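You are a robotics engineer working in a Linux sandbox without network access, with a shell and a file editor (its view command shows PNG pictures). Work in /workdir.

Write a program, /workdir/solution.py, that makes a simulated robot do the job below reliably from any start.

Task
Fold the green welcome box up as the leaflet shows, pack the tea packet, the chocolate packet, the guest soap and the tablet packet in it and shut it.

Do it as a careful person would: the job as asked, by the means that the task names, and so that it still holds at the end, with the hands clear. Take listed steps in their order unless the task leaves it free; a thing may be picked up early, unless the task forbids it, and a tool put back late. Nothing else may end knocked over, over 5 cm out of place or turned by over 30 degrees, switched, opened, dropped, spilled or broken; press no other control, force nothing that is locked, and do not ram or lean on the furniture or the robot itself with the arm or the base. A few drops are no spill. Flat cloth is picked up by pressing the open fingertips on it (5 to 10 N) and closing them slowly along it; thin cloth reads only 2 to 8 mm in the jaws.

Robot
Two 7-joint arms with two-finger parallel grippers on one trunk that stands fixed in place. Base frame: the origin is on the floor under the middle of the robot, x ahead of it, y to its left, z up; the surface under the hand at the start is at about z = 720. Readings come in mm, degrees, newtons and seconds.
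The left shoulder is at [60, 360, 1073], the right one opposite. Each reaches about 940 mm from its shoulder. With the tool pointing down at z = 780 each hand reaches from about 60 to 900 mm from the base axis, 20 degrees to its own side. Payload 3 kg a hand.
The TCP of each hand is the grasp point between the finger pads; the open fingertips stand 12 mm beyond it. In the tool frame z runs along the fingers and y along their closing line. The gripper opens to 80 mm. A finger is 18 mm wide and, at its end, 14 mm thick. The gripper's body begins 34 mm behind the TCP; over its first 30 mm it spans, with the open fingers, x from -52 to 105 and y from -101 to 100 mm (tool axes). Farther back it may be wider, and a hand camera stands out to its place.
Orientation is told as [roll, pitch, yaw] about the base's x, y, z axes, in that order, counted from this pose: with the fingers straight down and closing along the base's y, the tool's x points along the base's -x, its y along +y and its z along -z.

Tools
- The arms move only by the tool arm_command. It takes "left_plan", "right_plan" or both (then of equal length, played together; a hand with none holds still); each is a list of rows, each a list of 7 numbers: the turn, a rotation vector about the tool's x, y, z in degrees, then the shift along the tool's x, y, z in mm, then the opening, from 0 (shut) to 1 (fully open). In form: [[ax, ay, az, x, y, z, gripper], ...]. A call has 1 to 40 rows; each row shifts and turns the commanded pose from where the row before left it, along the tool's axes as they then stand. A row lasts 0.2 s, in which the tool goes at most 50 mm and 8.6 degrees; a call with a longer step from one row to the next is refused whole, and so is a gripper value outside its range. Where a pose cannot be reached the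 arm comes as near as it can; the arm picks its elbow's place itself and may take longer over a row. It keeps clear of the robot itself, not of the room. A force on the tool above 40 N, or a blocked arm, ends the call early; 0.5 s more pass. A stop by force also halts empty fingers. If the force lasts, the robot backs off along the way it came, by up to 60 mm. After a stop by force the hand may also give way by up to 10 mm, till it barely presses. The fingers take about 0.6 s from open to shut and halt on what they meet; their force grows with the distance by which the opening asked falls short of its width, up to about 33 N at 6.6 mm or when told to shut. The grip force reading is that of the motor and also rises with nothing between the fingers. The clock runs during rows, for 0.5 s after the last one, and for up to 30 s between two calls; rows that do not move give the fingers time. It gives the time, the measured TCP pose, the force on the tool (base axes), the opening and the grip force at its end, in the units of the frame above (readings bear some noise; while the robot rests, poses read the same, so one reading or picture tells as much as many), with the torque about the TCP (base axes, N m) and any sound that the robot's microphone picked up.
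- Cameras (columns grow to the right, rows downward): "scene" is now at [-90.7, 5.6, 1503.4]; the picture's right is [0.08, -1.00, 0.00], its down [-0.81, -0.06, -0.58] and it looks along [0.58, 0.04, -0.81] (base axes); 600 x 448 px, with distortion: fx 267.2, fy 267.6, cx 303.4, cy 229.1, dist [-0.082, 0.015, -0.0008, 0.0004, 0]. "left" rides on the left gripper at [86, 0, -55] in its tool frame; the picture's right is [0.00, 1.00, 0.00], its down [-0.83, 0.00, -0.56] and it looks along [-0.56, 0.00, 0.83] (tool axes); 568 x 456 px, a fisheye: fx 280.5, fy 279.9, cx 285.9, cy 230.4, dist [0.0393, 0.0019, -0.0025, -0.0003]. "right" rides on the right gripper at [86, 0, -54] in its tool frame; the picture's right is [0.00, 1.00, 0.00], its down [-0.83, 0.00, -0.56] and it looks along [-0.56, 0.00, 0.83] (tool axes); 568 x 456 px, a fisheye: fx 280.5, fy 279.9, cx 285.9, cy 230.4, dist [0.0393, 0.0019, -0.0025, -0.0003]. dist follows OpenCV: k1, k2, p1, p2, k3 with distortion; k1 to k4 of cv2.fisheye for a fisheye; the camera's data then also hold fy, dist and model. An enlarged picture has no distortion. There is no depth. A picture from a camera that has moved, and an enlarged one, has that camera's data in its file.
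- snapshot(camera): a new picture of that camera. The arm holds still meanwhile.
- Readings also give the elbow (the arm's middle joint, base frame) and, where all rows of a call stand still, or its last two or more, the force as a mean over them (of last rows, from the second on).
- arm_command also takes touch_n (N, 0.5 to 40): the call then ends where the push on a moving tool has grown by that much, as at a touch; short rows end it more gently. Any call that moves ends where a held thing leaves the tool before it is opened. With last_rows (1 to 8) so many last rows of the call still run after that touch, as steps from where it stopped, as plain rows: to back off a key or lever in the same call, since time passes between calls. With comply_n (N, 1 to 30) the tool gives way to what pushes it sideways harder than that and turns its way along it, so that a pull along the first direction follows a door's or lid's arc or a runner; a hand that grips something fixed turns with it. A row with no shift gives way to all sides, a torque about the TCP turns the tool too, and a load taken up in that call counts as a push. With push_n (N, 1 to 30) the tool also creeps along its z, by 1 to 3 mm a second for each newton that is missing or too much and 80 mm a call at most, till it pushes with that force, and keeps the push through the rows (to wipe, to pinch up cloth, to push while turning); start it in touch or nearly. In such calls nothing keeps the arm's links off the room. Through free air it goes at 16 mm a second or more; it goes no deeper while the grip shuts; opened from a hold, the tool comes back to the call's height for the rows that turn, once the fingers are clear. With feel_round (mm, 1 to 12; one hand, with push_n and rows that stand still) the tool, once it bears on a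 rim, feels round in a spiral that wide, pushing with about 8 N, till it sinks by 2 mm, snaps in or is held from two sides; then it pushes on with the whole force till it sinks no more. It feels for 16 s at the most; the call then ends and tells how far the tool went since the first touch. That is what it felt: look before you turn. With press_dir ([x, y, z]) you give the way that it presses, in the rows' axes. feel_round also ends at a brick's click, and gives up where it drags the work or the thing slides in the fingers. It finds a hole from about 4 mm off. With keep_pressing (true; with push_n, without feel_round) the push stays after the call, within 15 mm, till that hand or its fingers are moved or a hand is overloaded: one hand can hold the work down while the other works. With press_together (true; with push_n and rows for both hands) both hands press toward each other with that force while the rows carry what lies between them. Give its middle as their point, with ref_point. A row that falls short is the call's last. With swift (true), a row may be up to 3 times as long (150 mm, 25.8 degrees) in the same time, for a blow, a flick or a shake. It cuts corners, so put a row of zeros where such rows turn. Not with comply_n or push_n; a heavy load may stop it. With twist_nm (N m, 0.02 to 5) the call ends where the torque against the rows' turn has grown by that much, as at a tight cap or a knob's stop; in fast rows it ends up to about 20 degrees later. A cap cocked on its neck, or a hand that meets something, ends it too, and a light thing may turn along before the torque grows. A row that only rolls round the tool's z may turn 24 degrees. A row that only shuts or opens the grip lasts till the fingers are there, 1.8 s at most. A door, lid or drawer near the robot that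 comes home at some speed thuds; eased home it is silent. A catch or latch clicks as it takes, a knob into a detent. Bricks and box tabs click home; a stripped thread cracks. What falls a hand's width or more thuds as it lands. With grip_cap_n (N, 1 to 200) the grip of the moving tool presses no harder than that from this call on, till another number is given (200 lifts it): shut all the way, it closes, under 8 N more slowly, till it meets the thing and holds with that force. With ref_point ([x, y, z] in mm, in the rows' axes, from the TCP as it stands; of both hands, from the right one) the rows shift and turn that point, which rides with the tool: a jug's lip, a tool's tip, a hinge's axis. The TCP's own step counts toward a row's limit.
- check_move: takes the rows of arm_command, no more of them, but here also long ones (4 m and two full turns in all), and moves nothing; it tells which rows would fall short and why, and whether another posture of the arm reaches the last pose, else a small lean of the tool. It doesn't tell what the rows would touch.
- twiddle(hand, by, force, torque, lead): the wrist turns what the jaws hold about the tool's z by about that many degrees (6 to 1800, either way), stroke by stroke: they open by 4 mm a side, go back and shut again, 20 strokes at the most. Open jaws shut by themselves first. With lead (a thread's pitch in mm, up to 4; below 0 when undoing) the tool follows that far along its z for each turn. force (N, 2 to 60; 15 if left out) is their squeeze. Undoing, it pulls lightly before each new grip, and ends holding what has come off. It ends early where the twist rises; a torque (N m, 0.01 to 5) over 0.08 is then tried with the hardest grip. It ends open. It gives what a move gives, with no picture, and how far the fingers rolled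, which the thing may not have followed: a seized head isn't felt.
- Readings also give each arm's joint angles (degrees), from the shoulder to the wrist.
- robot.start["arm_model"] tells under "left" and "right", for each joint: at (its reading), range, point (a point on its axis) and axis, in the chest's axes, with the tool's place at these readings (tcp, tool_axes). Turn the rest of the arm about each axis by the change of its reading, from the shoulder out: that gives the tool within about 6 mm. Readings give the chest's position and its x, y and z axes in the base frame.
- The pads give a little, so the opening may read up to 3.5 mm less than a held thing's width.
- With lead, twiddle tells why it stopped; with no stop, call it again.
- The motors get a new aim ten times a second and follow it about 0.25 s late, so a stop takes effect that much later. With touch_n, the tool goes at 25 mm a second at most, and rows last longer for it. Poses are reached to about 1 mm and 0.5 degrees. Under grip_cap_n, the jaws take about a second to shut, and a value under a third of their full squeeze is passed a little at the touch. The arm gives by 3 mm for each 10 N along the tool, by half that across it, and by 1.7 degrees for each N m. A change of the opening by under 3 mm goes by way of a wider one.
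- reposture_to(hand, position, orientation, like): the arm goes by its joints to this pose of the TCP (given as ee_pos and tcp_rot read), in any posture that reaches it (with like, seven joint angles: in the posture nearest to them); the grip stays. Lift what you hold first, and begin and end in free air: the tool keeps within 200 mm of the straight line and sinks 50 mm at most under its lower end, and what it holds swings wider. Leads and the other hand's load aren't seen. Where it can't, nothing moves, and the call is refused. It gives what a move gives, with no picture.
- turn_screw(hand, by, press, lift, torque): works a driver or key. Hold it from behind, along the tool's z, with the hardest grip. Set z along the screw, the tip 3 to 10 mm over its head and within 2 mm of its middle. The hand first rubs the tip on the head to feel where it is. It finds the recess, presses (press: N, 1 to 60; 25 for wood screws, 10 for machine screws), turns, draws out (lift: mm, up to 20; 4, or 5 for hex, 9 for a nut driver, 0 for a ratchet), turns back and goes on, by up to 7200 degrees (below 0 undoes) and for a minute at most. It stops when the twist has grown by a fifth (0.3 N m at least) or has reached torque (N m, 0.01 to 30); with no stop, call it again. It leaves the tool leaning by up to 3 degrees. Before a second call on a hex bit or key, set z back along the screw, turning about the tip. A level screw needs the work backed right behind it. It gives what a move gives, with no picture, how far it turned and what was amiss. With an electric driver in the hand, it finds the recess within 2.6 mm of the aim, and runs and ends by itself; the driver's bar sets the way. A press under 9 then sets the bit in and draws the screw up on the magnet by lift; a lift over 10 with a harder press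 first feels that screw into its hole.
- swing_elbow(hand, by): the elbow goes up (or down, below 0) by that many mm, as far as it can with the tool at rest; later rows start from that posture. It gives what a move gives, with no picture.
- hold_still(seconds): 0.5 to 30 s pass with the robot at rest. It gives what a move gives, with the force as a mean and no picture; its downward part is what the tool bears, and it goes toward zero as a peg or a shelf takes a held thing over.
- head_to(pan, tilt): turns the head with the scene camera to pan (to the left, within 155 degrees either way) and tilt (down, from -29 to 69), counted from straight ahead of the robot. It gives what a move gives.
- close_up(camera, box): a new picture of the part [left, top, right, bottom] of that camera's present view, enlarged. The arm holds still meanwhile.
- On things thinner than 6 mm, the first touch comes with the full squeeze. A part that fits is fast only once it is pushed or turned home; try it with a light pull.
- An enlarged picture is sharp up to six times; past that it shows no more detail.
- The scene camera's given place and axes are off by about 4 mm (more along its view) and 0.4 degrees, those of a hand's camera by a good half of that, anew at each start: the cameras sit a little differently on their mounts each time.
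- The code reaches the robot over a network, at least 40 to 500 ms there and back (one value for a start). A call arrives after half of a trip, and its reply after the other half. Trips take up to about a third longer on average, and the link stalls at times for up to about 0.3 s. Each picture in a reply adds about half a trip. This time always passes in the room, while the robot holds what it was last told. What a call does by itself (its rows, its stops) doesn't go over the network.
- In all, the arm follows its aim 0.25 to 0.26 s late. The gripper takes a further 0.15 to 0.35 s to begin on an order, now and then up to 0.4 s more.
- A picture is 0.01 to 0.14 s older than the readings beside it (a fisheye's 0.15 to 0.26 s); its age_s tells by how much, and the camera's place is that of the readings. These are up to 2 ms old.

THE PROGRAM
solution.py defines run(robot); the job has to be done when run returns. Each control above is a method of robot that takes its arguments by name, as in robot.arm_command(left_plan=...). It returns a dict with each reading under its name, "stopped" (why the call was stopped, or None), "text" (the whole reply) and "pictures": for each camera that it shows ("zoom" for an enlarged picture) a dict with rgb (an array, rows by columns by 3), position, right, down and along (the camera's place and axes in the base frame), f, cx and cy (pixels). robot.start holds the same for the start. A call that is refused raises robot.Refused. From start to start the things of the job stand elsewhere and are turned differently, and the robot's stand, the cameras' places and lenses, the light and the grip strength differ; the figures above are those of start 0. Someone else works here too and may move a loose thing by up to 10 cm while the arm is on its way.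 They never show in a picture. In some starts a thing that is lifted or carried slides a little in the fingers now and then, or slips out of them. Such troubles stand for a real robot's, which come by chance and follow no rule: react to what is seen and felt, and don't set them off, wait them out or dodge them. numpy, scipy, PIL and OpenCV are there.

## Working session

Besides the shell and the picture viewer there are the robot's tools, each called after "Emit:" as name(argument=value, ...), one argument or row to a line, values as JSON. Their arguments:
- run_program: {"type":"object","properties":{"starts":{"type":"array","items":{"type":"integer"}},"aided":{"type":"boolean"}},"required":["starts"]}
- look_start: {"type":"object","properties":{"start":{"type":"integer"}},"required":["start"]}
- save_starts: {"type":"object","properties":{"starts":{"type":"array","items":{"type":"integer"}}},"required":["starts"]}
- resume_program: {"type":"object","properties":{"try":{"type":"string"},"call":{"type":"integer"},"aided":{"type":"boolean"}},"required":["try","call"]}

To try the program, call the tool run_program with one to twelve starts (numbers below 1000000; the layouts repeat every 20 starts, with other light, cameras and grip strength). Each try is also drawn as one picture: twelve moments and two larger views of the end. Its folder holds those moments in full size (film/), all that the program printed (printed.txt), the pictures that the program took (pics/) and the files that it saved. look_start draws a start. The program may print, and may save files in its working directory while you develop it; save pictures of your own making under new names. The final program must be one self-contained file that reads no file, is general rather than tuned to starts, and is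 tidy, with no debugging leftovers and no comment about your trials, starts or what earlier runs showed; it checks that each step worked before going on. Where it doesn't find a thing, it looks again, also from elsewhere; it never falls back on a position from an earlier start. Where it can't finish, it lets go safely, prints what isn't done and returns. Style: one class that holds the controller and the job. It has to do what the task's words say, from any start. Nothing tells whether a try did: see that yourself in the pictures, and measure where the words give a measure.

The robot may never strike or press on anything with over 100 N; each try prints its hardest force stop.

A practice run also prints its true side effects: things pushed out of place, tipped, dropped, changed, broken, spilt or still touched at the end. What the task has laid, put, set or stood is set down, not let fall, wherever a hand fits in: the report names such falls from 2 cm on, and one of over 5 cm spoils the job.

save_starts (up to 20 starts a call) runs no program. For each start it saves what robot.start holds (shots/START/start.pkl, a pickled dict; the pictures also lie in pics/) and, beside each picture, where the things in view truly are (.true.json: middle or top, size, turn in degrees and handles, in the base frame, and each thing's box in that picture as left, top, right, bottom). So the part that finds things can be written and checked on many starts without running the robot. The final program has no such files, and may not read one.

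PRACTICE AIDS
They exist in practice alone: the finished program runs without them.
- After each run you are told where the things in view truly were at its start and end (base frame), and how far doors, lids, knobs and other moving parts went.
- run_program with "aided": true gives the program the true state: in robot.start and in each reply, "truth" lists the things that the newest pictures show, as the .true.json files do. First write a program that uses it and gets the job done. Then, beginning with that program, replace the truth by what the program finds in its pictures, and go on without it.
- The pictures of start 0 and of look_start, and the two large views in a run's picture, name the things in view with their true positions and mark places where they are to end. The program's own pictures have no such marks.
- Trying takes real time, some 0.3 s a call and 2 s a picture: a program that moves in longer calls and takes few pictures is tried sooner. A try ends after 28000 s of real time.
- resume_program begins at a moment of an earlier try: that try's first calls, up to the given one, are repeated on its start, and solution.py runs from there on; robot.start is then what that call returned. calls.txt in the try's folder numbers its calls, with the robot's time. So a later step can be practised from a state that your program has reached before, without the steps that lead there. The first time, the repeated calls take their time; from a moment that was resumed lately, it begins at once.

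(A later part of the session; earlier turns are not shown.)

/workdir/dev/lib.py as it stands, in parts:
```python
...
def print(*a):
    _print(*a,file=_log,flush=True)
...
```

```bash
cd /workdir/dev; cat steps.py
```

```text
BACK_EAR=[(76,190,45,0,35,-75),(76,136,30,0,35,-75),(52,140,28,0,30,-74),(38,136,31,0,29,-67),(26,126,32,0,27,-56),(18,113,32,0,23,-44),(15,97,32,-1,20,-32),(17,82,32,-4,17,-20),(25,66,35,-8,20,-8)]
FRONT_EAR=[(-85,175,50,-18,30,20),(-82,131,28,-18,30,20),(-62.6,129.6,31.7,-15,30,18.5),(-50.7,124.8,34.5,-11,30,16.5),(-41,116,36.7,-7,30,13),(-31,105,38,-3,30,5),(-20,93,38,0,30,0),(-19,80,37.6,0,30,0),(-26,67,36.3,0,30,0)]
HAND={1:L,-1:Rr}
def fork(B,sg,u,v,z,lu,lv,yaw): return mp(B,sg,(u,v,z),lu,lv,yaw,(0,40,12),1)
def pinch_pose(B,sg,a,r,g,v=45): return mp(B,sg,(-56.5-r*cos(a),v,1.5+r*sin(a)),a-90,10,-90,g=g)
def unpress(b,h,dz=10):
    z=b.meas(h)[0][2]+dz
    for k in range(3):
        b.sync(h); r=b.go(h,A(*b.meas(h)[0][:2],z),v=3)
        if not r['stopped']: break
    b.sync(h)
def side_hold(b,B,sg):
    h=HAND[sg]; p=mp(B,sg,(0,190,80),0,20,-90,(9,0,12),1)
    repost(b,h,p,[10,35,15,145,-50,0,-30])
    hold(b,h,B,(0,sg*190),p[1],(9,0,12),n=24)
def ears(b,B,sg):
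    h=HAND[sg]; F=lambda w:fork(B,sg,*w)
    b.go(h,g=1); repost(b,h,F((76,215,90,0,35,-75)),[50,22,-36,142,79,47,-132])
    r=b.move({h:[F(w) for w in BACK_EAR]},v=14,log='be'); b.note(b.r.hold_still(seconds=3)); b.angles(); joints(b)
    b.move({h:[F(w) for w in BACK_EAR[:-5:-1]]+[F((26,150,50,0,27,-56)),F((10,180,110,0,27,-30)),F((-85,180,90,-18,30,20))]},v=25,log='out'); b.angles(); b.sync(h); joints(b)
    r=b.move({h:[F(w) for w in FRONT_EAR]},v=14,log='fe'); b.note(b.r.hold_still(seconds=3)); b.angles(); joints(b)
    b.move({h:[F(w) for w in FRONT_EAR[:-4:-1]]+[F((-22,120,42,0,30,0)),F((-22,150,110,0,20,0))]},v=25,log='out'); b.angles(); b.sync(h)
def front_pinch(b,B,sg,a=70):
    h=HAND[sg]; b.go(h,g=.5); repost(b,h,pinch_pose(B,sg,a,95,.5),[-15,22,47,147,-70,12,5])
    b.move({h:[pinch_pose(B,sg,a,24,.5),S]},v=15); b.sync(h);b.move({h:[pinch_pose(B,sg,a,24,.5),S]},v=15); b.go(h,g=0,log='pinch'); b.angles()
def side_lift(b,B,sg,N=5,h1=15,top=92):
    P,H=HAND[sg],HAND[-sg]; nm='left' if sg>0 else 'right'
    repost(b,P,mp(B,sg,(0,245,110),0,0,-90),[-20,30,35,145,-50,20,-30])
    ls=(59.1,6.75,55); ed=lambda a:chain(a,A(.8,.8)*min(a,14),ls)[0]
    aa=np.arange(0,30.1,1.); path=[(120.85-ed(a)[0],ed(a)[1]) for a in aa]
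    p2,pose,rho=edge_lift(b,P,B,(-11,sg*219.2),(0,-sg),B.T(-90*sg),sg,N,h1,path,between=lambda:press(b,H,B,14,(0,0)),W=22,bias=8,end=2)
    c2=A(-9,-25,12); q=B.R.T@(p2-B.o)*A(1,sg,1); ov=17-q[2]
    al0=np.degrees(np.arctan2(15.5,q[1]-98.3)); r0=np.hypot(15.5,q[1]-98.3); print(q,al0,r0)
    def pt(al):
        r=r0-np.interp(al,[al0,25],[0,3]); lu=np.interp(al,[25,60],[rho,22])
        return mp(B,sg,(q[0],98.3+r*cos(al),1.5+r*sin(al)-ov),-lu,0,-92,c2)
    a0=al0
    for a in (25,45,70,top):
        r=b.move({P:[pt(t) for t in steps(a0,a,3)]},v=12,log=f'to{a}'); b.angles(); a0=a
        if r['stopped'] or b.truth[nm+' outer wall']['now']<4: return
    b.note(b.r.hold_still(seconds=3)); b.angles()
    b.move({P:[pt(t) for t in steps(top,45,8)]},v=25,log='back'); b.angles(); b.by(P,[10,30*sg,30]); b.angles(); joints(b)
def swing_front(b,B,sg,a,n=14):
    h=HAND[sg]; b.move({h:[S]*3},push_n=3,press_dir=list(b.cmd[h][1].T@A(0,0,-1)))
    b.move({h:[pinch_pose(B,sg,a,24,0),S]},v=3,w=4,log='swing'); b.sync(h); b.move({h:[pinch_pose(B,sg,a,24,0),S]},v=3,w=4); press(b,h,B,n,(0,0)); b.angles()
def wall_pose(B,sg,a,r,g,v=73): return mp(B,sg,(-56.5-r*cos(a),v,1.5+r*sin(a)),a-90,15,90,g=g)
def wall_pinch(b,B,sg,a=70):
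    h=HAND[sg]; b.go(h,g=.45); repost(b,h,wall_pose(B,sg,a,115,.45,75),[-35,35,68,150,-102,35,-152])
    b.move({h:[wall_pose(B,sg,a,26,.45,68),S]},v=15); b.sync(h); b.move({h:[wall_pose(B,sg,a,26,.45,68),S]},v=15)
    b.go(h,g=.09); b.move({h:[wall_pose(B,sg,a,21,.09,70),wall_pose(B,sg,a,21,.09,76),S]},v=2,log='hook'); b.angles()
    b.move({h:[wall_pose(B,sg,a,21,.09,74.5),wall_pose(B,sg,a,10,.09,74.5)]},v=1,touch_n=2,log='palm'); b.angles()
    b.go(h,g=0,log='pinch'); b.angles(); p,R=b.meas(h); q=B.R.T@(p+R@A(0,0,12)-B.o); r=np.hypot(q[0]+56.5,q[2]-1.5); print('r',r,q); return r,q[1]*sg
def release(b,h,g=.45):
    b.move({h:[S]*3},push_n=3,press_dir=list(b.cmd[h][1].T@A(0,0,-1))); b.go(h,g=g); b.sync(h); b.go(h,b.cmd[h][0]-80*b.cmd[h][1][:,2],v=15); b.angles()
def roll(b,B,sg):
    P=HAND[sg]; W=roll_path(B,sg,45,-10)
    b.go(P,g=W[0][2]); repost(b,P,(W[0][0]+A(0,15*sg,30),W[0][1]),[39,22,-20,144,76,27,-52])
    b.move({P:W[:1]},v=15); b.sync(P)
    for i,j in ((1,5),(5,8),(8,10),(10,12),(12,14)):
        r=b.move({P:[w for w in W[i:j]]+[S]*2},v=8,log=f'W{j}'); b.angles()
        if r['stopped']: return
    b.move({P:[S]*8},push_n=15,log='palm'); b.angles()
    b.go(P,g=0,log='shut'); b.angles()
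    b.go(P,g=.5); b.angles(); b.by(P,[0,0,70]); b.angles()
def roll2(b,B,sg,u=-10):
    P=HAND[sg]; W=roll_path(B,sg,45,u)
    b.go(P,g=W[0][2]); repost(b,P,(W[0][0]+A(0,15*sg,30),W[0][1]),[39,22,-20,144,76,27,-52])
    b.move({P:W[:1]},v=15); b.sync(P)
    for i,j in ((1,8),(8,10)):
        r=b.move({P:[w for w in W[i:j]]+[S]*2},v=8,log=f'W{j}'); b.angles()
    for w,z in ((36,36),(27,33),(19,30),(12,27)):
        r=b.move({P:[mp(B,sg,(u,99.8,z),0,0,0,(0,w/2,12),w/80),S,S]},v=4,w=4,log=f'sq{w}',grip_cap_n=15); b.angles()
        if r['stopped'] or r[P+'_grip_width']>w+4: break
def clamp(b,B,sg,n,f,u=-10):
    P=HAND[sg]; b.sync(P)
    for k in range(2):
        w=b.last[P+'_grip_width']; z=b.meas(P)[0][2]-732
        b.move({P:[mp(B,sg,(u,99.8,z),0,0,0,(0,w/2,12),0)]+[(None,None,0)]*3},v=3,grip_cap_n=f); b.sync(P)
        if abs(b.last[P+'_grip_width']-w)<1.5: break
    b.move({P:[S]*6},push_n=n,keep_pressing=True,log='palm'); b.angles()
def brace(b,B,sg,r,v):
    H,P=HAND[sg],HAND[-sg]
    b.move({H:[wall_pose(B,sg,84,r,0,v),S]},v=3,w=4,log='swing'); b.angles()
    b.go(P,g=0); repost(b,P,mp(B,-sg,(60,200,260)),[20,15,10,130,0,40,20])
    b.move({P:[mp(B,-sg,(160,50,260)),mp(B,-sg,(160,50,190))]}); b.move({P:[mp(B,-sg,(52,50,195)),S]},v=15); b.angles()
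    b.move({H:[wall_pose(B,sg,93.5,r,0,v),S,S]},v=3,w=3,log='swing'); b.angles(); print(b.last[H+'_wrist_torque'])
    press(b,H,B,14,(0,0)); b.angles(); print(b.last[H+'_wrist_torque'])
    b.move({P:[mp(B,-sg,(100,50,195))]},v=8); b.angles(); b.move({P:[mp(B,-sg,(110,50,260)),mp(B,-sg,(0,200,260))]}); b.angles(); print(b.last[H+'_wrist_torque'])
def roll3(b,B,sg):
    P=HAND[sg]; W=roll_path(B,sg,45,-10)
    b.go(P,g=W[0][2]); repost(b,P,(W[0][0]+A(0,15*sg,30),W[0][1]),[39,22,-20,144,76,27,-52])
    b.move({P:W[:1]},v=15); b.sync(P)
    for i,j in ((1,8),(8,11),(11,14)):
        r=b.move({P:[w for w in W[i:j]]+[S]},v=10,log=f'W{j}'); b.angles()
    b.move({P:[S]*8},push_n=15,log='palm'); b.angles()
    b.move({P:[S]*8},push_n=25,log='palm'); b.angles()
    b.move({P:[S]*3},push_n=3); b.go(P,g=.6); b.angles(); b.by(P,[0,0,70]); b.angles()
def wing_pose(B,sg,e,rho,z=116,lv=62,yaw=-90,w=40,turn=0):
    R=B.R@rz(sg*turn)@rx(-sg*lv)@rz(sg*yaw)@R0; k=-np.sign(yaw)
    y=w/2+(14 if e>90+turn else 0)
    return B.pose((56.5-rho*sin(e)+1.5*cos(e),sg*(87+rho*cos(e)+1.5*sin(e)),z),R,(-9*k,sg*k*y,12))+(w/80,)
WINGP=[(-25,40,0),(0,36,0),(20,36,0),(40,36,4),(60,36,10),(80,36,16),(100,36,22),(110,37,26),(120,28,28),(134,28,28)]
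def roll4(b,B,sg,a0=45,u=-10):
    P=HAND[sg]; W=roll_path(B,sg,a0,u)
    b.go(P,g=W[0][2]); repost(b,P,(W[0][0]+A(0,15*sg,30),W[0][1]),[-23,25,36,149,41,8,-31])
    b.move({P:W[:1]},v=15); b.sync(P)
    for i,j in ((1,8),(8,11)):
        r=b.move({P:[w for w in W[i:j]]+[S]},v=10,log=f'W{j}'); b.angles()
    def pz(w,z,lv,g): return mp(B,sg,(u,99.8,z),0,lv,0,(0,w/2,12),g)
    r=b.move({P:[pz(31,22,0,31/80),S,pz(24,22,0,24/80)]},v=4,log='down'); b.angles()
    for k in range(5):
        w=b.last[P+'_grip_width']
        if w<11.5: break
        w=min(w,20); z=b.meas(P)[0][2]-732 if k else 24
        r=b.move({P:[pz(w,z,0,0),S,pz(w-2,z+1,4,0),S,pz(w-3,z+1,0,0),S]},v=3,w=2,log=f'rock{k}'); b.angles()
    b.sync(P); w=b.last[P+'_grip_width']
    b.move({P:[pz(w,b.meas(P)[0][2]-732,0,0),S,S]},grip_cap_n=12,log='cap'); b.angles()
    b.move({P:[S]*10},push_n=28,log='palm'); b.angles()
    b.move({P:[S]*3},push_n=3); b.go(P,g=.6,grip_cap_n=200); b.angles(); b.by(P,[0,0,70]); b.angles()
def pp(B,sg,r,g,v=62,lv=22): return mp(B,sg,(-56.5,v,1.5+r),0,lv,-90,g=g)
def plain_pinch(b,B,sg,r=32,n=14):
    h=HAND[sg]; b.go(h,g=.45); repost(b,h,pp(B,sg,100,.45),[-11,18,50,150,39,6,-92])
    b.move({h:[pp(B,sg,r+8,.45),S]},v=15); b.sync(h); b.move({h:[pp(B,sg,r,.45),S]},v=15); b.angles()
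    b.go(h,g=0,log='pinch'); b.angles()
    if n: press(b,h,B,n,(0,0)); b.angles()
def flap_pose(B,sg,th,r,g,v=63,lv=62,yaw=90): return mp(B,sg,(56.5-r*sin(th),v,170+r*cos(th)),-th,lv,yaw,g=g)
def lid_pt(phi,th,r): return 56.5-109.5*sin(phi)-r*sin(phi+th)+1.5*cos(phi+th),60.5+109.5*cos(phi)+r*cos(phi+th)+1.5*sin(phi+th)
def lid_pose(B,sg,phi,th,r,tilt=15,v=0,g=.5):
    u,z=lid_pt(phi,th,r); return mp(B,sg,(u,v,z),-tilt,0,0,(-9,0,12),g)
def wing(b,B,sg,first=True):
    h=HAND[sg]; W=[wing_pose(B,sg,e,rho,turn=t,yaw=90) for e,rho,t in WINGP]; b.go(h,g=.5); p=(W[0][0]+A(0,50*sg,20),W[0][1],.5)
    if first: repost(b,h,p,[24,20,-13,135,85,62,30])
    else: b.move({h:[p]})
    b.move({h:[W[0],S]},v=15); b.sync(h)
    r=b.move({h:W[1:]+[S]},v=10,log='wing'); b.angles()
    b.note(b.r.hold_still(seconds=3))
    b.move({h:W[:2:-1]},v=20); b.by(h,[0,60*sg,30]); b.angles()
def flap(b,B,sg,top=95):
    h=HAND[sg]; b.go(h,g=.55); F=lambda t,g,v=63,r=33:flap_pose(B,sg,t,r,g,v)
    repost(b,h,F(0,.55,120,50),[24,8,-13,137,81,61,41])
    b.move({h:[F(0,.55),S]},v=15); b.go(h,g=0,log='pinch'); b.angles()
    b.move({h:[F(t,0) for t in steps(0,top,8)]+[S]*3},log='flap'); b.angles()
    b.move({h:[F(t,0) for t in steps(top,52,8)]+[F(52,.4),S,F(52,.4,120,50)]},v=20,log='back'); b.angles()
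def boxok(b,B):
    t=b.truth['green welcome box']
    if np.linalg.norm(A(*t['centre'][:2])-B.o[:2])>6: raise RuntimeError('box moved')
def pack(b,B,name,sg,z0):
    h=HAND[sg]; t=b.truth[name]; c=A(*t['centre']); l,w,hh=t['size']; yaw=(t['yaw']*sg+110)%180-110; R=rz(sg*yaw)@R0; g=min(1,(w+22)/80)
    tip=lambda p,z:A(p[0],p[1],720+z+12)
    via=B.P(-30,300*sg,0)
    b.move({h:[(tip(via,150),None,None),(tip(c,150),R,g),(tip(c,hh-11),R,g),S]},v=45); b.go(h,g=0,grip_cap_n=20,log='grip')
    V=58-w/2; T=B.P(-3,V*sg,0); R2=B.T(0); z=max(z0+hh-11+1,19.5)
    b.move({h:[(tip(c,130),R,0),(tip(via,130),R2,0),(tip(B.P(-20,V*sg,0),130),R2,0),(tip(T,100),R2,0),(tip(T,z+8),R2,0)]},v=40); b.go(h,tip(T,z-3*(z>20)),v=3,touch_n=2,log='set')
    b.go(h,g=(w+6)/80,grip_cap_n=200); b.move({h:[(tip(T,80),R2,None),(tip(B.P(-25,V*sg,0),130),R2,None)]}); print(b.truth[name]); b.angles(); boxok(b,B)
def close(b,B,sg):
    h=HAND[sg]; Lp=lambda *w,**k:lid_pose(B,sg,*w,**k); b.go(h,g=.5)
    p=Lp(0,50,42); repost(b,h,(p[0]+A(0,0,30),p[1]),[55,10,-14,133,-17,27,56])
    b.move({h:[p]},v=10)
    for W in ([(2,65,42),(5,80,42)],[(8,95,42),(12,108,42)],[(17,112,42)],[(22,112,42)],[(28,112,42)],[(36,112,42),(44,112,42)],[(52,112,41),(58,112,40)],[(63,112,38),(67,110,38)]):
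        r=b.move({h:[Lp(*w) for w in W]+[S]},v=8,log=str(W[-1])); b.angles()
        if r['stopped'] or abs(b.truth['lid']['now']-W[-1][0])>15: return False
    zoomat(b,B.P(0,0,60),60,'entry')
    E=lambda u,z,t:mp(B,sg,(u,0,z),-t,0,0,(-9,0,12),.5)
    for w in ((-62,60,5),(-62,45,0),(-62,30,0),(-62,19,0)):
        r=b.move({h:[E(*w),S]},v=6,log=str(w)); b.angles()
    b.note(b.r.hold_still(seconds=3)); b.by(h,[-10,0,80],v=15); b.angles(); b.note(b.r.hold_still(seconds=5)); b.angles()
RIM=[40,13,-7,147,138,29,-159]
def rim_pose(B,sg,z,u=-38,lv=45,turn=30):
    R=B.R@rz(sg*turn)@rx(-sg*lv)@rz(-sg*90)@R0
    return B.pose((u,sg*95,z),R,(9,0,12))+(0,)
def rim_hold(b,B,sg,n=18):
    h=HAND[sg]; b.go(h,g=0); p=rim_pose(B,sg,85); repost(b,h,(p[0]+A(-20,40*sg,0),p[1]),RIM)
    b.move({h:[rim_pose(B,sg,69),S]},v=15); b.sync(h); b.by(h,[0,0,-12],v=2,touch_n=2,log='rim'); press(b,h,B,n,(0,0)); b.angles()
def rim_off(b,sg):
    h=HAND[sg]; b.move({h:[S]*3},push_n=3,press_dir=list(b.cmd[h][1].T@A(0,0,-1))); b.by(h,[0,0,8],v=4); b.sync(h); b.by(h,[-20,50*sg,30]); b.angles()
def lid_R(phi): return ry(-phi)
def lid_xyz(phi,l,s,v): return A(56.5-l*sin(phi)-s*cos(phi),v,60.5+l*cos(phi)-s*sin(phi))
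def corner_pose(B,sg,phi,l,v=85.5,s=17,w=30,dl=30,lv=62):
    R=B.R@ry(-phi)@rz(-sg*dl)@rx(-sg*lv)@rz(sg*90)@R0
    return B.pose(lid_xyz(phi,l,s,sg*v),R,(9,sg*w/2,12))+(w/80,)
def boxnow(b):
    t=b.truth['green welcome box']; return Box(*t['centre'][:2],t['yaw']+90)
def guide(b,B,end=62):
    C=lambda sg,*w,**k:corner_pose(B,sg,*w,**k)
    for sg in (1,-1):
        h=HAND[sg]; b.go(h,g=30/80); repost(b,h,C(sg,0,100,135),[42,34,-37,117,70,92,26])
    both=lambda W,**k:b.move({HAND[sg]:[C(sg,*w) if w else S for w in W] for sg in (1,-1)},**k)
    both([(0,88,104),None],v=15); b.sync(L); b.sync(Rr); b.angles('lid')
    both([(0,88,104),(0,82,85.5),None],v=5,log='sq'); b.angles('lid')
    for W in ([(5,80),(10,78),(15,77)],[(20,76),(25,76),(30,76)],[(36,76),(42,77),(48,78)],[(55,79),(end,80)]):
        r=both(W+[None],v=8,log=str(W[-1])); b.angles('lid')
        if r['stopped']: return
    b.note(b.r.hold_still(seconds=2))
    both([(end,80,100),(end-8,85,130),None],v=8); b.angles('lid')
    b.note(b.r.hold_still(seconds=3)); b.angles('lid')
def mid_pose(B,sg,r,w,gap): return mp(B,sg,(-55+gap,38,1.5+r),0,0,-90,(0,w/2,12),w/80)
def mid_pinch(b,B,sg,n=12):
    h=HAND[sg]; P=lambda *w:mid_pose(B,sg,*w); b.go(h,g=1); repost(b,h,P(110,80,-10),[22,13,18,148,16,14,-65])
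    b.move({h:[P(70,80,7),P(46,80,7),S]},v=15); b.sync(h); b.move({h:[P(44,18,7.5),S]},v=8); b.angles()
    b.go(h,g=0,log='pinch'); b.angles()
    press(b,h,B,n,(0,0)); b.angles()
def mid_off(b,B,sg):
    h=HAND[sg]; P=lambda *w:mid_pose(B,sg,*w); b.move({h:[S]*3},push_n=3,press_dir=list(b.cmd[h][1].T@A(0,0,-1))); b.go(h,g=18/80); b.sync(h)
    b.move({h:[P(46,18,7.5),P(46,80,10),S,P(70,80,10),P(110,80,-10)]},v=8); b.by(h,[0,200*sg,0]); b.angles()
CL=[30,14,-18,138,88,56,34]
def clamp_pose(B,sg,phi,l,v=84,s=3,dl=-4,lv=55):
    R=B.R@ry(-np.interp(phi,[0,25,75],[0,25,35]))@rz(-sg*dl)@rx(-sg*lv)@rz(sg*90)@R0
    return B.pose(lid_xyz(phi,l,s,sg*v),R,(9,0,12))+(0,)
def guide2(b,B,end=70):
    C=lambda sg,*w,**k:clamp_pose(B,sg,*w,**k)
    for sg in (1,-1):
        h=HAND[sg]; b.go(h,g=0); repost(b,h,C(sg,0,100,135),CL)
    both=lambda W,**k:b.move({HAND[sg]:[C(sg,*w) if w else S for w in W] for sg in (1,-1)},**k)
    both([(0,93,104),None],v=15); b.sync(L); b.sync(Rr); b.angles('lid')
    both([(0,93,104),(0,93,84),None],v=4,log='sq'); b.angles('lid')
    for W in ([(2,91),(8,89.5),(15,89)],[(22,88.5),(30,88)],[(38,88),(46,88)],[(54,88),(62,88)],[(end,88)]):
        r=both(W+[None],v=8,log=str(W[-1])); b.angles('lid')
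        if r['stopped']: return
    b.note(b.r.hold_still(seconds=3))
    both([(end,88,100),(end-8,90,130),None],v=8); b.angles('lid')
    b.note(b.r.hold_still(seconds=3)); b.angles('lid')
def stop_pose(B,sg,u,z,lv=15,lu=30): return B.pose((u,0*sg,z),B.R@rx(-sg*lv)@ry(lu)@rz(180)@R0,(-9,0,12))+(1,)
def backstop(b,B,sg):
    h=HAND[sg]; b.go(h,g=1); repost(b,h,stop_pose(B,sg,85,130),[-13,50,48,99,-8,64,-142])
    b.move({h:[stop_pose(B,sg,66,44),S]},v=20); b.sync(h); b.move({h:[stop_pose(B,sg,58.5,44),S]},v=4); b.angles()
def tuck(b,B,sg,f0,t0):
    h=HAND[sg]; Lp=lambda *w,**k:lid_pose(B,sg,*w,v=22,g=.3,**k); b.go(h,g=.3)
    p=Lp(f0,t0,42); repost(b,h,(p[0]+A(0,0,30),p[1]),[42,5,2,147,-32,20,74])
    b.move({h:[p]},v=10)
    for W in ([(46,52,42),(50,65,42)],[(53,80,42)],[(55,92,41),(56,102,40)],[(58,112,39)],[(62,113,38)],[(66,112,38)]):
        r=b.move({h:[Lp(*w) for w in W]+[S]},v=6,log=str(W[-1])); b.angles()
        if r['stopped'] or abs(b.truth['lid']['now']-W[-1][0])>12: return False
    E=lambda u,z,t:mp(B,sg,(u,22,z),-t,0,0,(-9,0,12),.3)
    for w in ((-52,62,5),(-61,60,3),(-62,45,0),(-62,30,0),(-62,19,0)):
        r=b.move({h:[E(*w),S]},v=6,log=str(w)); b.angles()
    b.note(b.r.hold_still(seconds=3)); b.by(h,[-10,0,80],v=15); b.angles(); b.note(b.r.hold_still(seconds=5)); b.angles()
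def tuck_R(B,sg,tw,lv=24): return B.R@rz(sg*tw)@rx(-sg*lv)@ry(-np.interp(tw,[13,29],[7,0]))@R0
def tuck_pose(B,sg,phi,th,r=31,tw=13):
    R=tuck_R(B,sg,tw); u,z=lid_pt(phi,th,r); n=B.R@A(cos(phi+th),0,sin(phi+th)); p,_=B.pose((u,25*sg,z),R,(-9,40*sg,12))
    return p+n*max(0,-14*sg*(R[:,1]@n)),R,1
def top_pose(B,sg,phi,tw,dz=0):
    return B.pose((59.5-109.5*sin(phi),-45*sg,62+109.5*cos(phi)+dz),tuck_R(B,sg,tw),(0,-40*sg,12))+(1,)
def tuck2(b,B,sg,f0,t0):
    h=HAND[sg]; Lp=lambda *w:tuck_pose(B,sg,*w); b.go(h,g=1)
    p=Lp(f0,t0); repost(b,h,(p[0]+A(0,0,30),p[1]),TK)
    b.move({h:[p]},v=10)
    for W in ([(46,52),(50,65)],[(53,80)],[(55,92),(56,104)],[(58,114)],[(63,116)],[(69,114)]):
        r=b.move({h:[Lp(*w) for w in W]+[S]},v=6,log=str(W[-1])); b.angles()
        if r['stopped'] or abs(b.truth['lid']['now']-W[-1][0])>12: return False
    for w in ((69,21),(70,29),(76,29),(83,29),(90,29),(90,29,-4)):
        r=b.move({h:[top_pose(B,sg,*w),S]},v=6,w=4,log=str(w)); b.angles()
    b.note(b.r.hold_still(seconds=4)); b.by(h,[-10,0,80],v=15); b.angles(); b.note(b.r.hold_still(seconds=5)); b.angles()
TK=[66,8,-14,144,55,7,13]
```

```bash
cd /workdir/dev; for f in e19 e20 e21 e22 e23 e24 e31 e39 e41 e42 e44 e45 e46 e47; do echo "## $f"; cat $f.py; done
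```

```text
## e19
def run(robot):
    b=Bot(robot); B=Box(365.04,24.62,1.42); H,P=Rr,L
    Z=lambda n:(zoomat(b,B.P(0,0,20),75,n))
    b.by(P,[-3,0,8],v=4)
    T=B.T(-90); off=(0,14,12); v=24; N=10
    b.move({P:[B.pose((-119,v,4),T,off)+(0,),S]}); b.sync(P); r=b.by(P,[0,0,-8],v=.8,touch_n=1.5); z0=b.meas(P)[0][2]
    press(b,H,B,26,(-5,0))
    b.by(P,B.R@A(2,0,0.3),v=1); pd=list(T.T@B.R@A(1,0,0))
    b.move({P:[S]*5},push_n=N,press_dir=pd,log='push'); b.angles()
    p0=b.cmd[P][0].copy()
    b.move({P:[(p0+B.R@A(58.5*(1-cos(a)),0,58.5*sin(a)),None,None) for a in steps(0,24,3)]},push_n=N,press_dir=pd,log='lift'); b.angles(); print(b.F(H))
    b.move({P:[(p0+B.R@A(-7,0,12),None,None),S]},v=8,log='back'); b.angles(); b.sync(P)
    b.move({P:[(p0+B.R@A(-4,0,1.5),None,None),(p0+B.R@A(-1,0,1.5),None,None),S]},v=8,log='re'); b.angles(); b.sync(P)
    b.move({P:[S]*4},push_n=8,press_dir=pd,log='push'); b.angles()
    p0=b.cmd[P][0].copy()
    b.move({P:[(p0+B.R@A(58.5*(cos(7)-cos(a)),0,58.5*(sin(a)-sin(7))),None,None) for a in steps(7,45,4)]},push_n=8,press_dir=pd,log='lift2'); b.angles(); print(b.F(H))
    T=B.T(0,pitch=1); off=(-9,0,12)
    b.move({P:[B.pose((-126,v,22),B.T(-90),(0,14,12))+(None,),B.pose((-122,0,12),T,off)+(.3,),S]},v=15,log='re'); b.angles(); b.sync(P)
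    if b.truth['front wall']['now']<16: return
    def pt(a):
        al=np.interp(a,[25,70],[0,25]); Ta=B.T(0,pitch=-al)
        w=lambda r:A(-56.5-r*cos(a)-1.5*sin(a),0,1.5+r*sin(a)-1.5*cos(a))
        tip=w(45) if a>90-al else w(58.5)+13.5*A(sin(al),0,-cos(al))
        tip[2]=max(tip[2],3)
        return B.pose(tip,Ta,off)+(None,)
    a0=24
    for a,wait in ((65,0),(90,8),(107,0)):
        b.move({P:[pt(t) for t in steps(a0,a,6)]},v=8,log=''); still(b,P,4,f'to{a}'); b.angles()
        if wait: b.note(robot.hold_still(seconds=wait)); still(b,P,4); b.angles()
        a0=a-35
        b.move({P:[pt(t) for t in steps(a,a0,11)]},v=10); b.angles()
    b.note(robot.hold_still(seconds=3)); b.angles(); joints(b)
## e20
def run(robot):
    b=Bot(robot); B=Box(365.04,24.62,1.42); H,P=Rr,L
    off=(-9,0,12)
    def pt(a):
        al=np.interp(a,[15,60],[0,25]); Ta=B.T(0,pitch=-al)
        w=lambda r:A(-56.5-r*cos(a)-1.5*sin(a),0,1.5+r*sin(a)-1.5*cos(a))
        tip=w(45) if a>90-al else w(58.5)+13.5*A(sin(al),0,-cos(al))
        tip[2]=max(tip[2],3)
        return B.pose(tip,Ta,off)+(None,)
    b.move({P:[B.pose((-118,0,4),B.T(0),off)+(None,)]},v=8)
    a0=15
    for a,wait,back in ((65,0,20),(90,8,40),(110,0,45),(125,0,50)):
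        r=b.move({P:[pt(t) for t in steps(a0,a,6)]},v=8,log=''); still(b,P,4,f'to{a}'); b.angles()
        if r['stopped']: break
        if wait: b.note(robot.hold_still(seconds=wait)); still(b,P,4); b.angles()
        a0=back
        b.move({P:[pt(t) for t in steps(a,a0,11)]},v=10); still(b,P,3); b.angles()
    b.note(robot.hold_still(seconds=3)); b.angles(); joints(b)
## e21
def run(robot):
    b=Bot(robot); B=Box(365.9,24.62,1.42); H,P=Rr,L
    off=(-9,0,12)
    b.by(H,[0,0,40]); b.sync(H)
    TH=B.T(yaw=90,roll=15); oH=(9,0,12)
    b.move({H:[B.pose((40,-120,120),B.T(yaw=150,pitch=15),oH)+(1,),B.pose((0,-180,30),TH,oH)+(1,)]},log='hgo'); b.sync(H); joints(b)
    hold(b,H,B,(0,-180),TH,oH,n=24,want=(-2,0))
    def pt(a,v=-40):
        al=np.interp(a,[15,60,120,170],[0,25,25,10]); Ta=B.T(0,pitch=-al)
        w=lambda r:A(-56.5-r*cos(a)-1.5*sin(a),v,1.5+r*sin(a)-1.5*cos(a))
        tip=w(45) if a>90-al else w(58.5)+13.5*A(sin(al),0,-cos(al))
        tip[2]=max(tip[2],3)
        if a>180-al: tip[2]+=18*sin(a-180+al)
        return B.pose(tip,Ta,off)+(0,)
    a0=50
    b.move({P:[pt(a0)]},v=15); b.sync(P)
    for a,wait,back in ((145,0,65),(163,0,75),(163,15,75),(176,0,80)):
        r=b.move({P:[pt(t) for t in steps(a0,a,8)]},v=8,log='',touch_n=None) if 0 else b.move({P:[pt(t) for t in steps(a0,a,8)]},v=8,log='')
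        still(b,P,3,f'to{a}'); b.angles()
        if r['stopped']: break
        if wait: b.note(robot.hold_still(seconds=wait)); still(b,P,3); b.angles()
        a0=back
        b.move({P:[pt(t) for t in steps(a,a0,11)]},v=10); still(b,P,3); b.angles()
    b.note(robot.hold_still(seconds=15)); b.angles(); joints(b)
## e22
def run(robot):
    b=Bot(robot); B=Box(374,24,-1); H,P=Rr,L
    off=(-9,0,12)
    press(b,H,B,24,(-2,0))
    def pt(a,v=-40):
        al=np.interp(a,[15,60,120,170],[0,25,25,10]); Ta=B.T(0,pitch=-al)
        w=lambda r:A(-56.5-r*cos(a)-1.5*sin(a),v,1.5+r*sin(a)-1.5*cos(a))
        tip=w(45) if a>90-al else w(58.5)+13.5*A(sin(al),0,-cos(al))
        tip[2]=max(tip[2],3)
        if a>180-al: tip[2]+=18*sin(a-180+al)
        return B.pose(tip,Ta,off)+(0,)
    b.move({P:[pt(t) for t in steps(138,66,11)]},v=10); still(b,P,3); b.angles(); b.sync(P)
    b.note(robot.hold_still(seconds=10)); b.angles()
    a0=66
    for a,wait,back in ((139,30,72),(139,60,76)):
        r=b.move({P:[pt(t) for t in steps(a0,a,8)]},v=8,log='')
        still(b,P,3,f'to{a}'); b.angles()
        if r['stopped']: break
        for k in range(wait//30): b.note(robot.hold_still(seconds=30)); still(b,P,3); b.angles()
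        a0=back
        b.move({P:[pt(t) for t in steps(a,a0,11)]},v=10); still(b,P,3); b.angles()
    b.note(robot.hold_still(seconds=15)); b.angles(); joints(b)
## e23
def run(robot):
    b=Bot(robot); B=Box(374,23.3,-.5); H,P=Rr,L
    b.by(P,[-50,0,15],v=10); b.by(P,[0,0,60]); b.sync(P); b.angles()
    b.by(H,[0,0,14],v=5); b.sync(H)
    TH=B.T(yaw=90,roll=20); oH=(9,0,12)
    b.move({H:[B.pose((0,-190,12),TH,oH)+(1,)],P:[B.pose((270,-30,100),B.T(0),(9,0,12))+(.55,)]}); b.sync(H); b.sync(P)
    ls=(59,109.5,52.4); rel=lambda a:A(.82,.2)*min(a,16)
    ed=lambda a:chain(a,rel(a),ls)
    path=[(220.9-ed(a)[0][0],ed(a)[0][1]) for a in np.arange(0,16.1,1.)]
    p2,pose,rho=edge_lift(b,P,B,(277.4,-22),(-1,0),B.T(0),-1,2.8,24,path,between=lambda:hold(b,H,B,(0,-190),TH,oH,n=27,want=(2,0)),W=60)
    a1=np.interp(24,[q[1] for q in path],np.arange(0,16.1,1.)); q=B.R.T@(p2-B.o); u0=q[0]-ed(a1)[0][0]; print('a1',a1,'u0',u0)
    def pt(a):
        (u,z),th=ed(a); d=A(cos(th),0,sin(th)); tip=A(u0+u,q[1],z)
        ov=np.interp(a,[a1,35,45,70],[24-q[2],11,11,20])
        tip=tip+(A(0,0,-ov) if th<90 else -ov*d)
        return pose(B.P(*tip),np.interp(a,[50,80],[rho,0]))
    a0=a1
    for a in (12,20,30,45,70,110,130,136):
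        r=b.move({P:[pt(t) for t in steps(a0,a,2 if a<50 else 4)]},v=15,log=f'to{a}'); b.angles(); a0=a
        if r['stopped']: return
    b.note(robot.hold_still(seconds=3)); b.angles()
    b.move({P:[pt(t) for t in steps(136,60,6)]},v=30,log='back'); b.angles(); b.by(P,[0,0,40]); b.angles(); joints(b)
## e24
def run(robot):
    b=Bot(robot); B=Box(373,23.3,-.5); H,P=Rr,L
    ls=(59,109.5,52.4); rel=lambda a:A(.8,.2)*min(a,14)
    ed=lambda a:chain(a,rel(a),ls)
    Q=b.cmd[P][1]; c2=A(9,-44,12); p2=b.cmd[P][0]+Q@c2; n=B.R@A(-1,0,0)
    q=B.R.T@(p2-B.o); aa=np.arange(0,20,.5); a1=np.interp(q[2]+10,[ed(a)[0][1] for a in aa],aa); u0=q[0]-ed(a1)[0][0]; print(q,a1,u0)
    def pt(a,R=Q):
        (u,z),th=ed(a); d=A(cos(th),0,sin(th)); tip=A(np.interp(a,[60,80],[u0,56.5])+u,q[1],z); ov=np.interp(a,[60,80],[10,18])
        tip=tip+(A(0,0,-ov) if th<90 else -ov*d)
        return (B.P(*tip)-R@c2,R,None)
    a0=a1
    for a in (20,35,62,100,139):
        r=b.move({P:[pt(t) for t in steps(a0,a,2 if a<40 else 4)]},v=15,log=f'to{a}'); b.angles(); a0=a
        print('  c2',B.R.T@(b.meas(P)[0]+Q@c2-B.o),B.R.T@(A(*b.truth['tuck flap']['handles'][0])-B.o))
        if r['stopped']: return
    b.note(robot.hold_still(seconds=5)); b.angles()
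    b.move({P:[pt(t) for t in steps(136,58,6)]},v=30,log='back'); b.angles(); b.by(P,[0,0,40]); b.angles(); joints(b)
## e31
def run(robot):
    b=Bot(robot); B=Box(373,23.3,-.5); H,P=Rr,L
    b.by(P,[0,0,25]); b.by(P,[-40,250,0]); b.sync(P)
    unpress(b,H)
    b.move({H:[mp(B,-1,(0,200,110),0,20,-90,(9,0,12),1),pinch_pose(B,-1,85,100,.6)]},log='H'); b.sync(H)
    b.move({H:[pinch_pose(B,-1,85,24,.6)]},v=15); b.go(H,g=0,log='pinch'); b.angles()
    B=Box(465,0,0)
    b.move({H:[pinch_pose(B,-1,85,24,0),S]},v=15,log='shift'); b.sync(H); b.move({H:[pinch_pose(B,-1,85,24,0),S]},v=15,log='shift'); b.angles()
    b.go(H,g=.6); b.move({H:[pinch_pose(B,-1,85,100,.6),mp(B,-1,(-30,180,110),0,10,-90,g=1)]}); b.angles(); b.sync(H)
    side_hold(b,B,-1); ears(b,B,1); unpress(b,H); b.by(H,[0,-20,90]); b.sync(H)
    side_hold(b,B,1); ears(b,B,-1); unpress(b,P); b.by(P,[0,20,90]); b.angles()
## e39
def run(robot):
    b=Bot(robot); B=Box(465,-1.7,0); sg=-1; P=Rr; H=L
    release(b,Rr); b.by(Rr,[0,-120,60]); b.by(L,[0,0,120])
    r=wall_pinch(b,B,1); side_lift(b,B,-1); b.by(P,[0,-20,80])
    down=lambda:list(b.cmd[H][1].T@A(0,0,-1))
    b.move({H:[S]*3},push_n=3,press_dir=down())
    b.move({H:[wall_pose(B,1,84,r,0),S]},v=3,w=4,log='swing'); b.angles()
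    b.go(P,g=0); repost(b,P,mp(B,sg,(60,200,260)),[20,15,10,130,0,40,20])
    b.move({P:[mp(B,sg,(160,50,260)),mp(B,sg,(160,50,190))]}); b.move({P:[mp(B,sg,(54,50,195)),S]},v=15); b.angles()
    b.move({H:[wall_pose(B,1,91.5,r,0),S,S]},v=3,w=3,log='swing'); b.angles(); print(b.last['left_wrist_torque'])
    press(b,H,B,16,(0,0)); b.angles(); print(b.last['left_wrist_torque'])
    b.move({P:[mp(B,sg,(100,50,195))]},v=8); b.angles(); b.move({P:[mp(B,sg,(110,50,260)),mp(B,sg,(0,200,260))]}); b.angles()
    if b.truth['back wall']['now']>85: roll(b,B,sg)
    zoomat(b,B.P(0,0,30),60,'end')
## e41
def run(robot):
    b=Bot(robot); B=Box(465.3,-1,0); sg=-1; P=Rr; H=L
    release(b,H)
    r,v=wall_pinch(b,B,1,76); t=b.truth['green welcome box']['centre']; dy=t[1]-B.o[1]; B=Box(465.3,t[1],0); v-=dy
    brace(b,B,1,r,v)
    if b.truth['back wall']['now']>85: roll3(b,B,sg)
    zoomat(b,B.P(0,0,30),60,'end')
## e42
def run(robot):
    b=Bot(robot); B=Box(468,0,0)
    release(b,L); b.by(L,[0,60,100]); b.go(L,A(400,250,980),rz(100)@b.cmd[L][1]); b.go(L,A(420,400,1040)); joints(b)
    repost0(b,L,(A(420,400,1040),R0),[0,-20,0,150,0,50,0]); b.angles()
    plain_pinch(b,B,-1)
    roll4(b,B,1,33)
    if b.truth['left outer wall']['now']>85: wing(b,B,1)
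    zoomat(b,B.P(0,0,30),60,'end')
## e44
def run(robot):
    b=Bot(robot); B=Box(468,0,0); b.g[Rr]=0
    for n,c,sz,y in (('tea packet',(620,201,731),(70,50,22),140),('chocolate packet',(545,311,728),(80,42,17),-176),('guest soap',(633,-224,729),(62,40,19),-53),('tablet packet',(549,-246,729),(78,34,18),156)):
        b.truth.setdefault(n,dict(centre=c,size=sz,yaw=y,t=0))
    release(b,Rr); home(b,Rr); home(b,L); b.angles()
    if b.truth['left outer wall']['now']<85: return
    for sg,names in ((1,('tea packet','chocolate packet')),(-1,('guest soap','tablet packet'))):
        h=HAND[sg]; repost0(b,h,(home(b,h),R0),[10,-15,-5,149,0,45,10]); b.go(h,g=1)
        z=3
        for n in names: pack(b,B,n,sg,z); z+=b.truth[n]['size'][2]
        home(b,h)
    b.angles(); zoomat(b,B.P(0,0,30),60,'packed'); t=b.truth['green welcome box']; B=Box(*t['centre'][:2],0)
    plain_pinch(b,B,-1); flap(b,B,1); wing(b,B,1,False); home(b,L); release(b,Rr); home(b,Rr); b.angles()
    t=b.truth['green welcome box']; B=Box(*t['centre'][:2],0)
    plain_pinch(b,B,1); wing(b,B,-1); home(b,Rr); release(b,L); home(b,L); b.angles()
    zoomat(b,B.P(0,0,60),60,'end')
## e45
def run(robot):
    b=Bot(robot); B=Box(468,0,0)
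    mid_pinch(b,B,1); wing(b,B,-1); home(b,Rr); mid_off(b,B,1); home(b,L); b.angles()
    if b.truth['right lid wing']['now']<60: return
    B=boxnow(b); guide(b,B)
    zoomat(b,B.P(0,0,60),60,'end')
## e46
def run(robot):
    b=Bot(robot); B=Box(468,1,0)
    guide2(b,B)
    zoomat(b,B.P(0,0,60),60,'end')
## e47
def run(robot):
    b=Bot(robot); B=Box(471,1,0)
    tuck2(b,B,1,41.5,40)
    b.by(Rr,[15,0,0],v=8); b.by(Rr,[10,0,100]); home(b,Rr); home(b,L); b.note(b.r.hold_still(seconds=10)); b.angles()
    zoomat(b,B.P(0,0,60),40,'end')
```

```bash
cd /workdir/dev; for f in e18 e36 e37 e38 e40 e43; do echo "## $f"; cat $f.py; done; cat cat.py last.sh; ls ../runs | tail -12; ls ../runs/079_start1
```

```text
## e18
def run(robot):
    b=Bot(robot); B=Box(365.04,24.62,1.42); H,P=Rr,L
    ang=lambda:b.truth['front wall']['now']
    b.by(P,[-3,0,8],v=4)
    for name,T,off,g,v,N in [('y',B.T(-90),(0,14,12),0,30,8)]:
        print('---',name,N)
        b.move({P:[B.pose((-121,v,7),T,off)+(g,),S]}); b.sync(P); b.by(P,[0,0,-15],v=1.5,touch_n=1.5); z0=b.meas(P)[0][2]
        b.by(P,B.R@A(3,0,0.2),v=1); pd=list(T.T@B.R@A(1,0,0))
        b.move({P:[S]*6},push_n=N,press_dir=pd,log='push')
        for k in range(13):
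            b.move({P:[(b.cmd[P][0]+A(0,0,2.5),None,None),S]},v=2.5,push_n=N,press_dir=pd)
            print('  ',b.meas(P)[0],b.last['left_tcp_rot'],b.F(P),ang(),'slip %.1f'%(b.meas(P)[0][2]-z0-58.5*sin(ang())),b.F(H))
            if b.F(P)[0]>-1: break
## e36
def run(robot):
    b=Bot(robot); B=Box(463,-4.5,0.5); sg=1; P=L; H=Rr
    pd=list(b.cmd[H][1].T@A(0,0,-1))
    b.move({H:[(None,None,0)]*4},push_n=8,keep_pressing=True,press_dir=pd,log='shut'); b.angles()
    press(b,H,B,16,(0,0)); b.angles()
    W=roll_path(B,sg,45)
    b.go(P,g=W[0][2]); repost(b,P,(W[0][0]+A(0,15,30),W[0][1]),[39,22,-20,144,76,27,-52])
    b.move({P:W[:1]},v=15); b.sync(P)
    for i,j in ((1,5),(5,7),(7,8),(8,9),(9,10),(10,11),(11,12),(12,13),(13,14)):
        r=b.move({P:[w for w in W[i:j]]+[S]*2},v=8,log=f'W{j}'); b.angles()
        if r['stopped']: break
    b.go(P,g=0,log='shut'); b.angles()
    b.go(P,g=.5); b.angles(); b.by(P,[0,0,70]); b.angles()
## e37
def run(robot):
    b=Bot(robot); B=Box(465,-6,0); sg=1; P=L; H=Rr
    b.g[P]=10/80
    for k in range(5):
        r=b.move({P:[(b.cmd[P][0]+A(0,0,-2),None,None),S]},v=2,log='down'); b.angles()
        if r['stopped'] or b.F(P)[2]>22: break
    b.go(P,g=0,log='shut'); b.angles()
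    b.move({P:[S]*4},push_n=20,log='push'); b.angles()
    b.go(P,g=.5); b.angles(); b.by(P,[0,0,70]); b.angles()
## e38
def run(robot):
    b=Bot(robot); B=Box(465,-6,0); sg=1; P=L; H=Rr
    b.g[P]=10/80
    c=b.snap('left','l')
    q=project(c,B.P(-50,95,60))[0]; b.zoom('left',[q[0]-90,q[1]-70,q[0]+90,q[1]+70],'lz')
    zoomat(b,B.P(0,60,40),50,'sc'); b.snap('right','r')
    b.move({P:[(None,None,0)]*4},push_n=10,log='push'); b.angles()
    b.move({P:[S]*6},push_n=28,log='push'); b.angles()
    c=b.snap('left','l2'); b.zoom('left',[q[0]-90,q[1]-70,q[0]+90,q[1]+70],'lz2')
    for t in b.truth.values():
        if 'left' in t['name'] or 'wall' in t['name']: print(t)
## e40
def run(robot):
    b=Bot(robot); B=Box(465.3,-1,0); sg=-1; P=Rr; H=L
    roll2(b,B,sg); clamp(b,B,sg,14,6)
    release(b,H); b.by(H,[0,30,110]); b.angles()
    b.go(H,g=0); repost(b,H,mp(B,-sg,(40,220,270)),[20,15,10,130,0,40,20])
    b.move({H:[mp(B,-sg,(160,70,270),10),mp(B,-sg,(160,70,190),10)]})
    for u in (90,70,54,44):
        b.move({H:[mp(B,-sg,(u,70,195),10),S]},v=15,log=f'flap{u}'); b.angles(); print(b.meas(P)[0],b.last[P+'_grip_width'])
    clamp(b,B,sg,18,6)
    b.move({H:[mp(B,-sg,(110,70,195),10)]},v=8); b.angles(); b.move({H:[mp(B,-sg,(110,70,270),10),mp(B,-sg,(-100,90,270),-15),mp(B,-sg,(-100,70,45),-15)]}); b.angles(); b.sync(H)
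    for u in (-74,-69,-66,-64):
        b.move({H:[mp(B,-sg,(u,70,45),-15),S]},v=3,log=f'front{u}'); b.angles(); print(b.meas(P)[0],b.last[P+'_grip_width'])
    clamp(b,B,sg,25,4)
    b.snap(P,'p'); b.by(H,[-30,0,0])
    b.move({P:[S]*3},push_n=3); b.go(P,g=.4,grip_cap_n=200); b.angles(); b.by(P,[0,0,70]); b.angles()
## e43
def run(robot):
    b=Bot(robot); B=Box(468,0,0); P=L; sg=1; u=-10; b.g[L]=0
    b.move({P:[(None,None,0)]*3},grip_cap_n=12,log='cap'); b.angles()
    b.move({P:[S]*8},push_n=15,log='palm'); b.angles()
    b.move({P:[S]*6},push_n=25,log='palm'); b.angles()
    b.move({P:[S]*3},push_n=3); b.go(P,g=.6,grip_cap_n=200); b.angles(); b.by(P,[0,0,70]); b.angles()
    if b.truth['left outer wall']['now']>85: wing(b,B,1)
    zoomat(b,B.P(0,0,30),60,'end')
import sys,glob
from PIL import Image
d=sorted(glob.glob('/workdir/runs/*'))[-1] if len(sys.argv)<2 or not sys.argv[1].isdigit() else glob.glob('/workdir/runs/%s_*'%sys.argv[1])[0]
pats=[a for a in sys.argv[1:] if not a.isdigit()] or ['']
fs=[f for f in sorted(glob.glob(d+'/[0-9][0-9]_*.png')) if any(p in f.split('/')[-1] for p in pats)]
ims=[Image.open(f) for f in fs]; n=len(ims); c=min(n,3 if n!=4 else 2); w,h=(600,456) if n<=6 else (450,342)
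if n>9: c=4
o=Image.new('RGB',(c*w,-(-n//c)*h))
for i,m in enumerate(ims): m.thumbnail((w,h)); o.paste(m,(i%c*w,i//c*h))
o.save('/workdir/all.png'); print([f.split('/')[-1] for f in fs])
#!/bin/bash
d=$(ls -d /workdir/runs/* | tail -1); cat $d/log.txt | cut -c1-330
071_start0
072_start0
073_start0
074_start0
075_start0
076_start0
078_start0
079_start1
079_start12
079_start18
079_start7
080_start8
calls.txt
film
film.png
log.txt
p003_scene.pkl
p004_scene.pkl
p005_scene.pkl
p006_scene.pkl
p008_left.pkl
p010_left.pkl
p013_left.pkl
p018_left.pkl
p024_right.pkl
p029_right.pkl
pics
printed.txt
solution.py
```

View /workdir/start0/pics/000_scene.png

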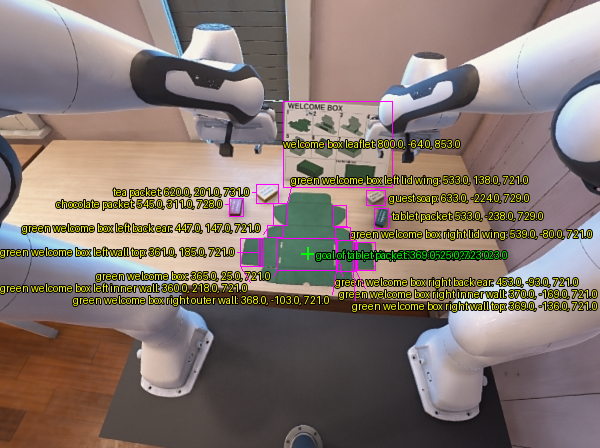

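```bash
cd /workdir/dev; cat > pk.py <<'E'
import sys,glob,pickle
from PIL import Image, ImageDraw
fs=[]
for a in sys.argv[1:]: fs+=sorted(glob.glob('/workdir/runs/'+a))
ims=[Image.fromarray(pickle.load(open(f,'rb'))['rgb']) if f.endswith('pkl') else Image.open(f) for f in fs]; n=len(ims); c=min(n,3 if n!=4 else 2); w,h=(600,456) if n<=9 else (450,342)
if n>9: c=4
o=Image.new('RGB',(c*w,-(-n//c)*h))
for i,m in enumerate(ims):
    m=m.convert('RGB'); m.thumbnail((w,h)); ImageDraw.Draw(m).text((3,3),'/'.join(fs[i].split('/')[3:]),fill=(255,0,255)); o.paste(m,(i%c*w,i//c*h))
o.save('/workdir/all.png'); print(len(fs))
E
python3 pk.py '079_start1/p0[01]*.pkl' '079_start1/p024*.pkl'
```

```text
9
```

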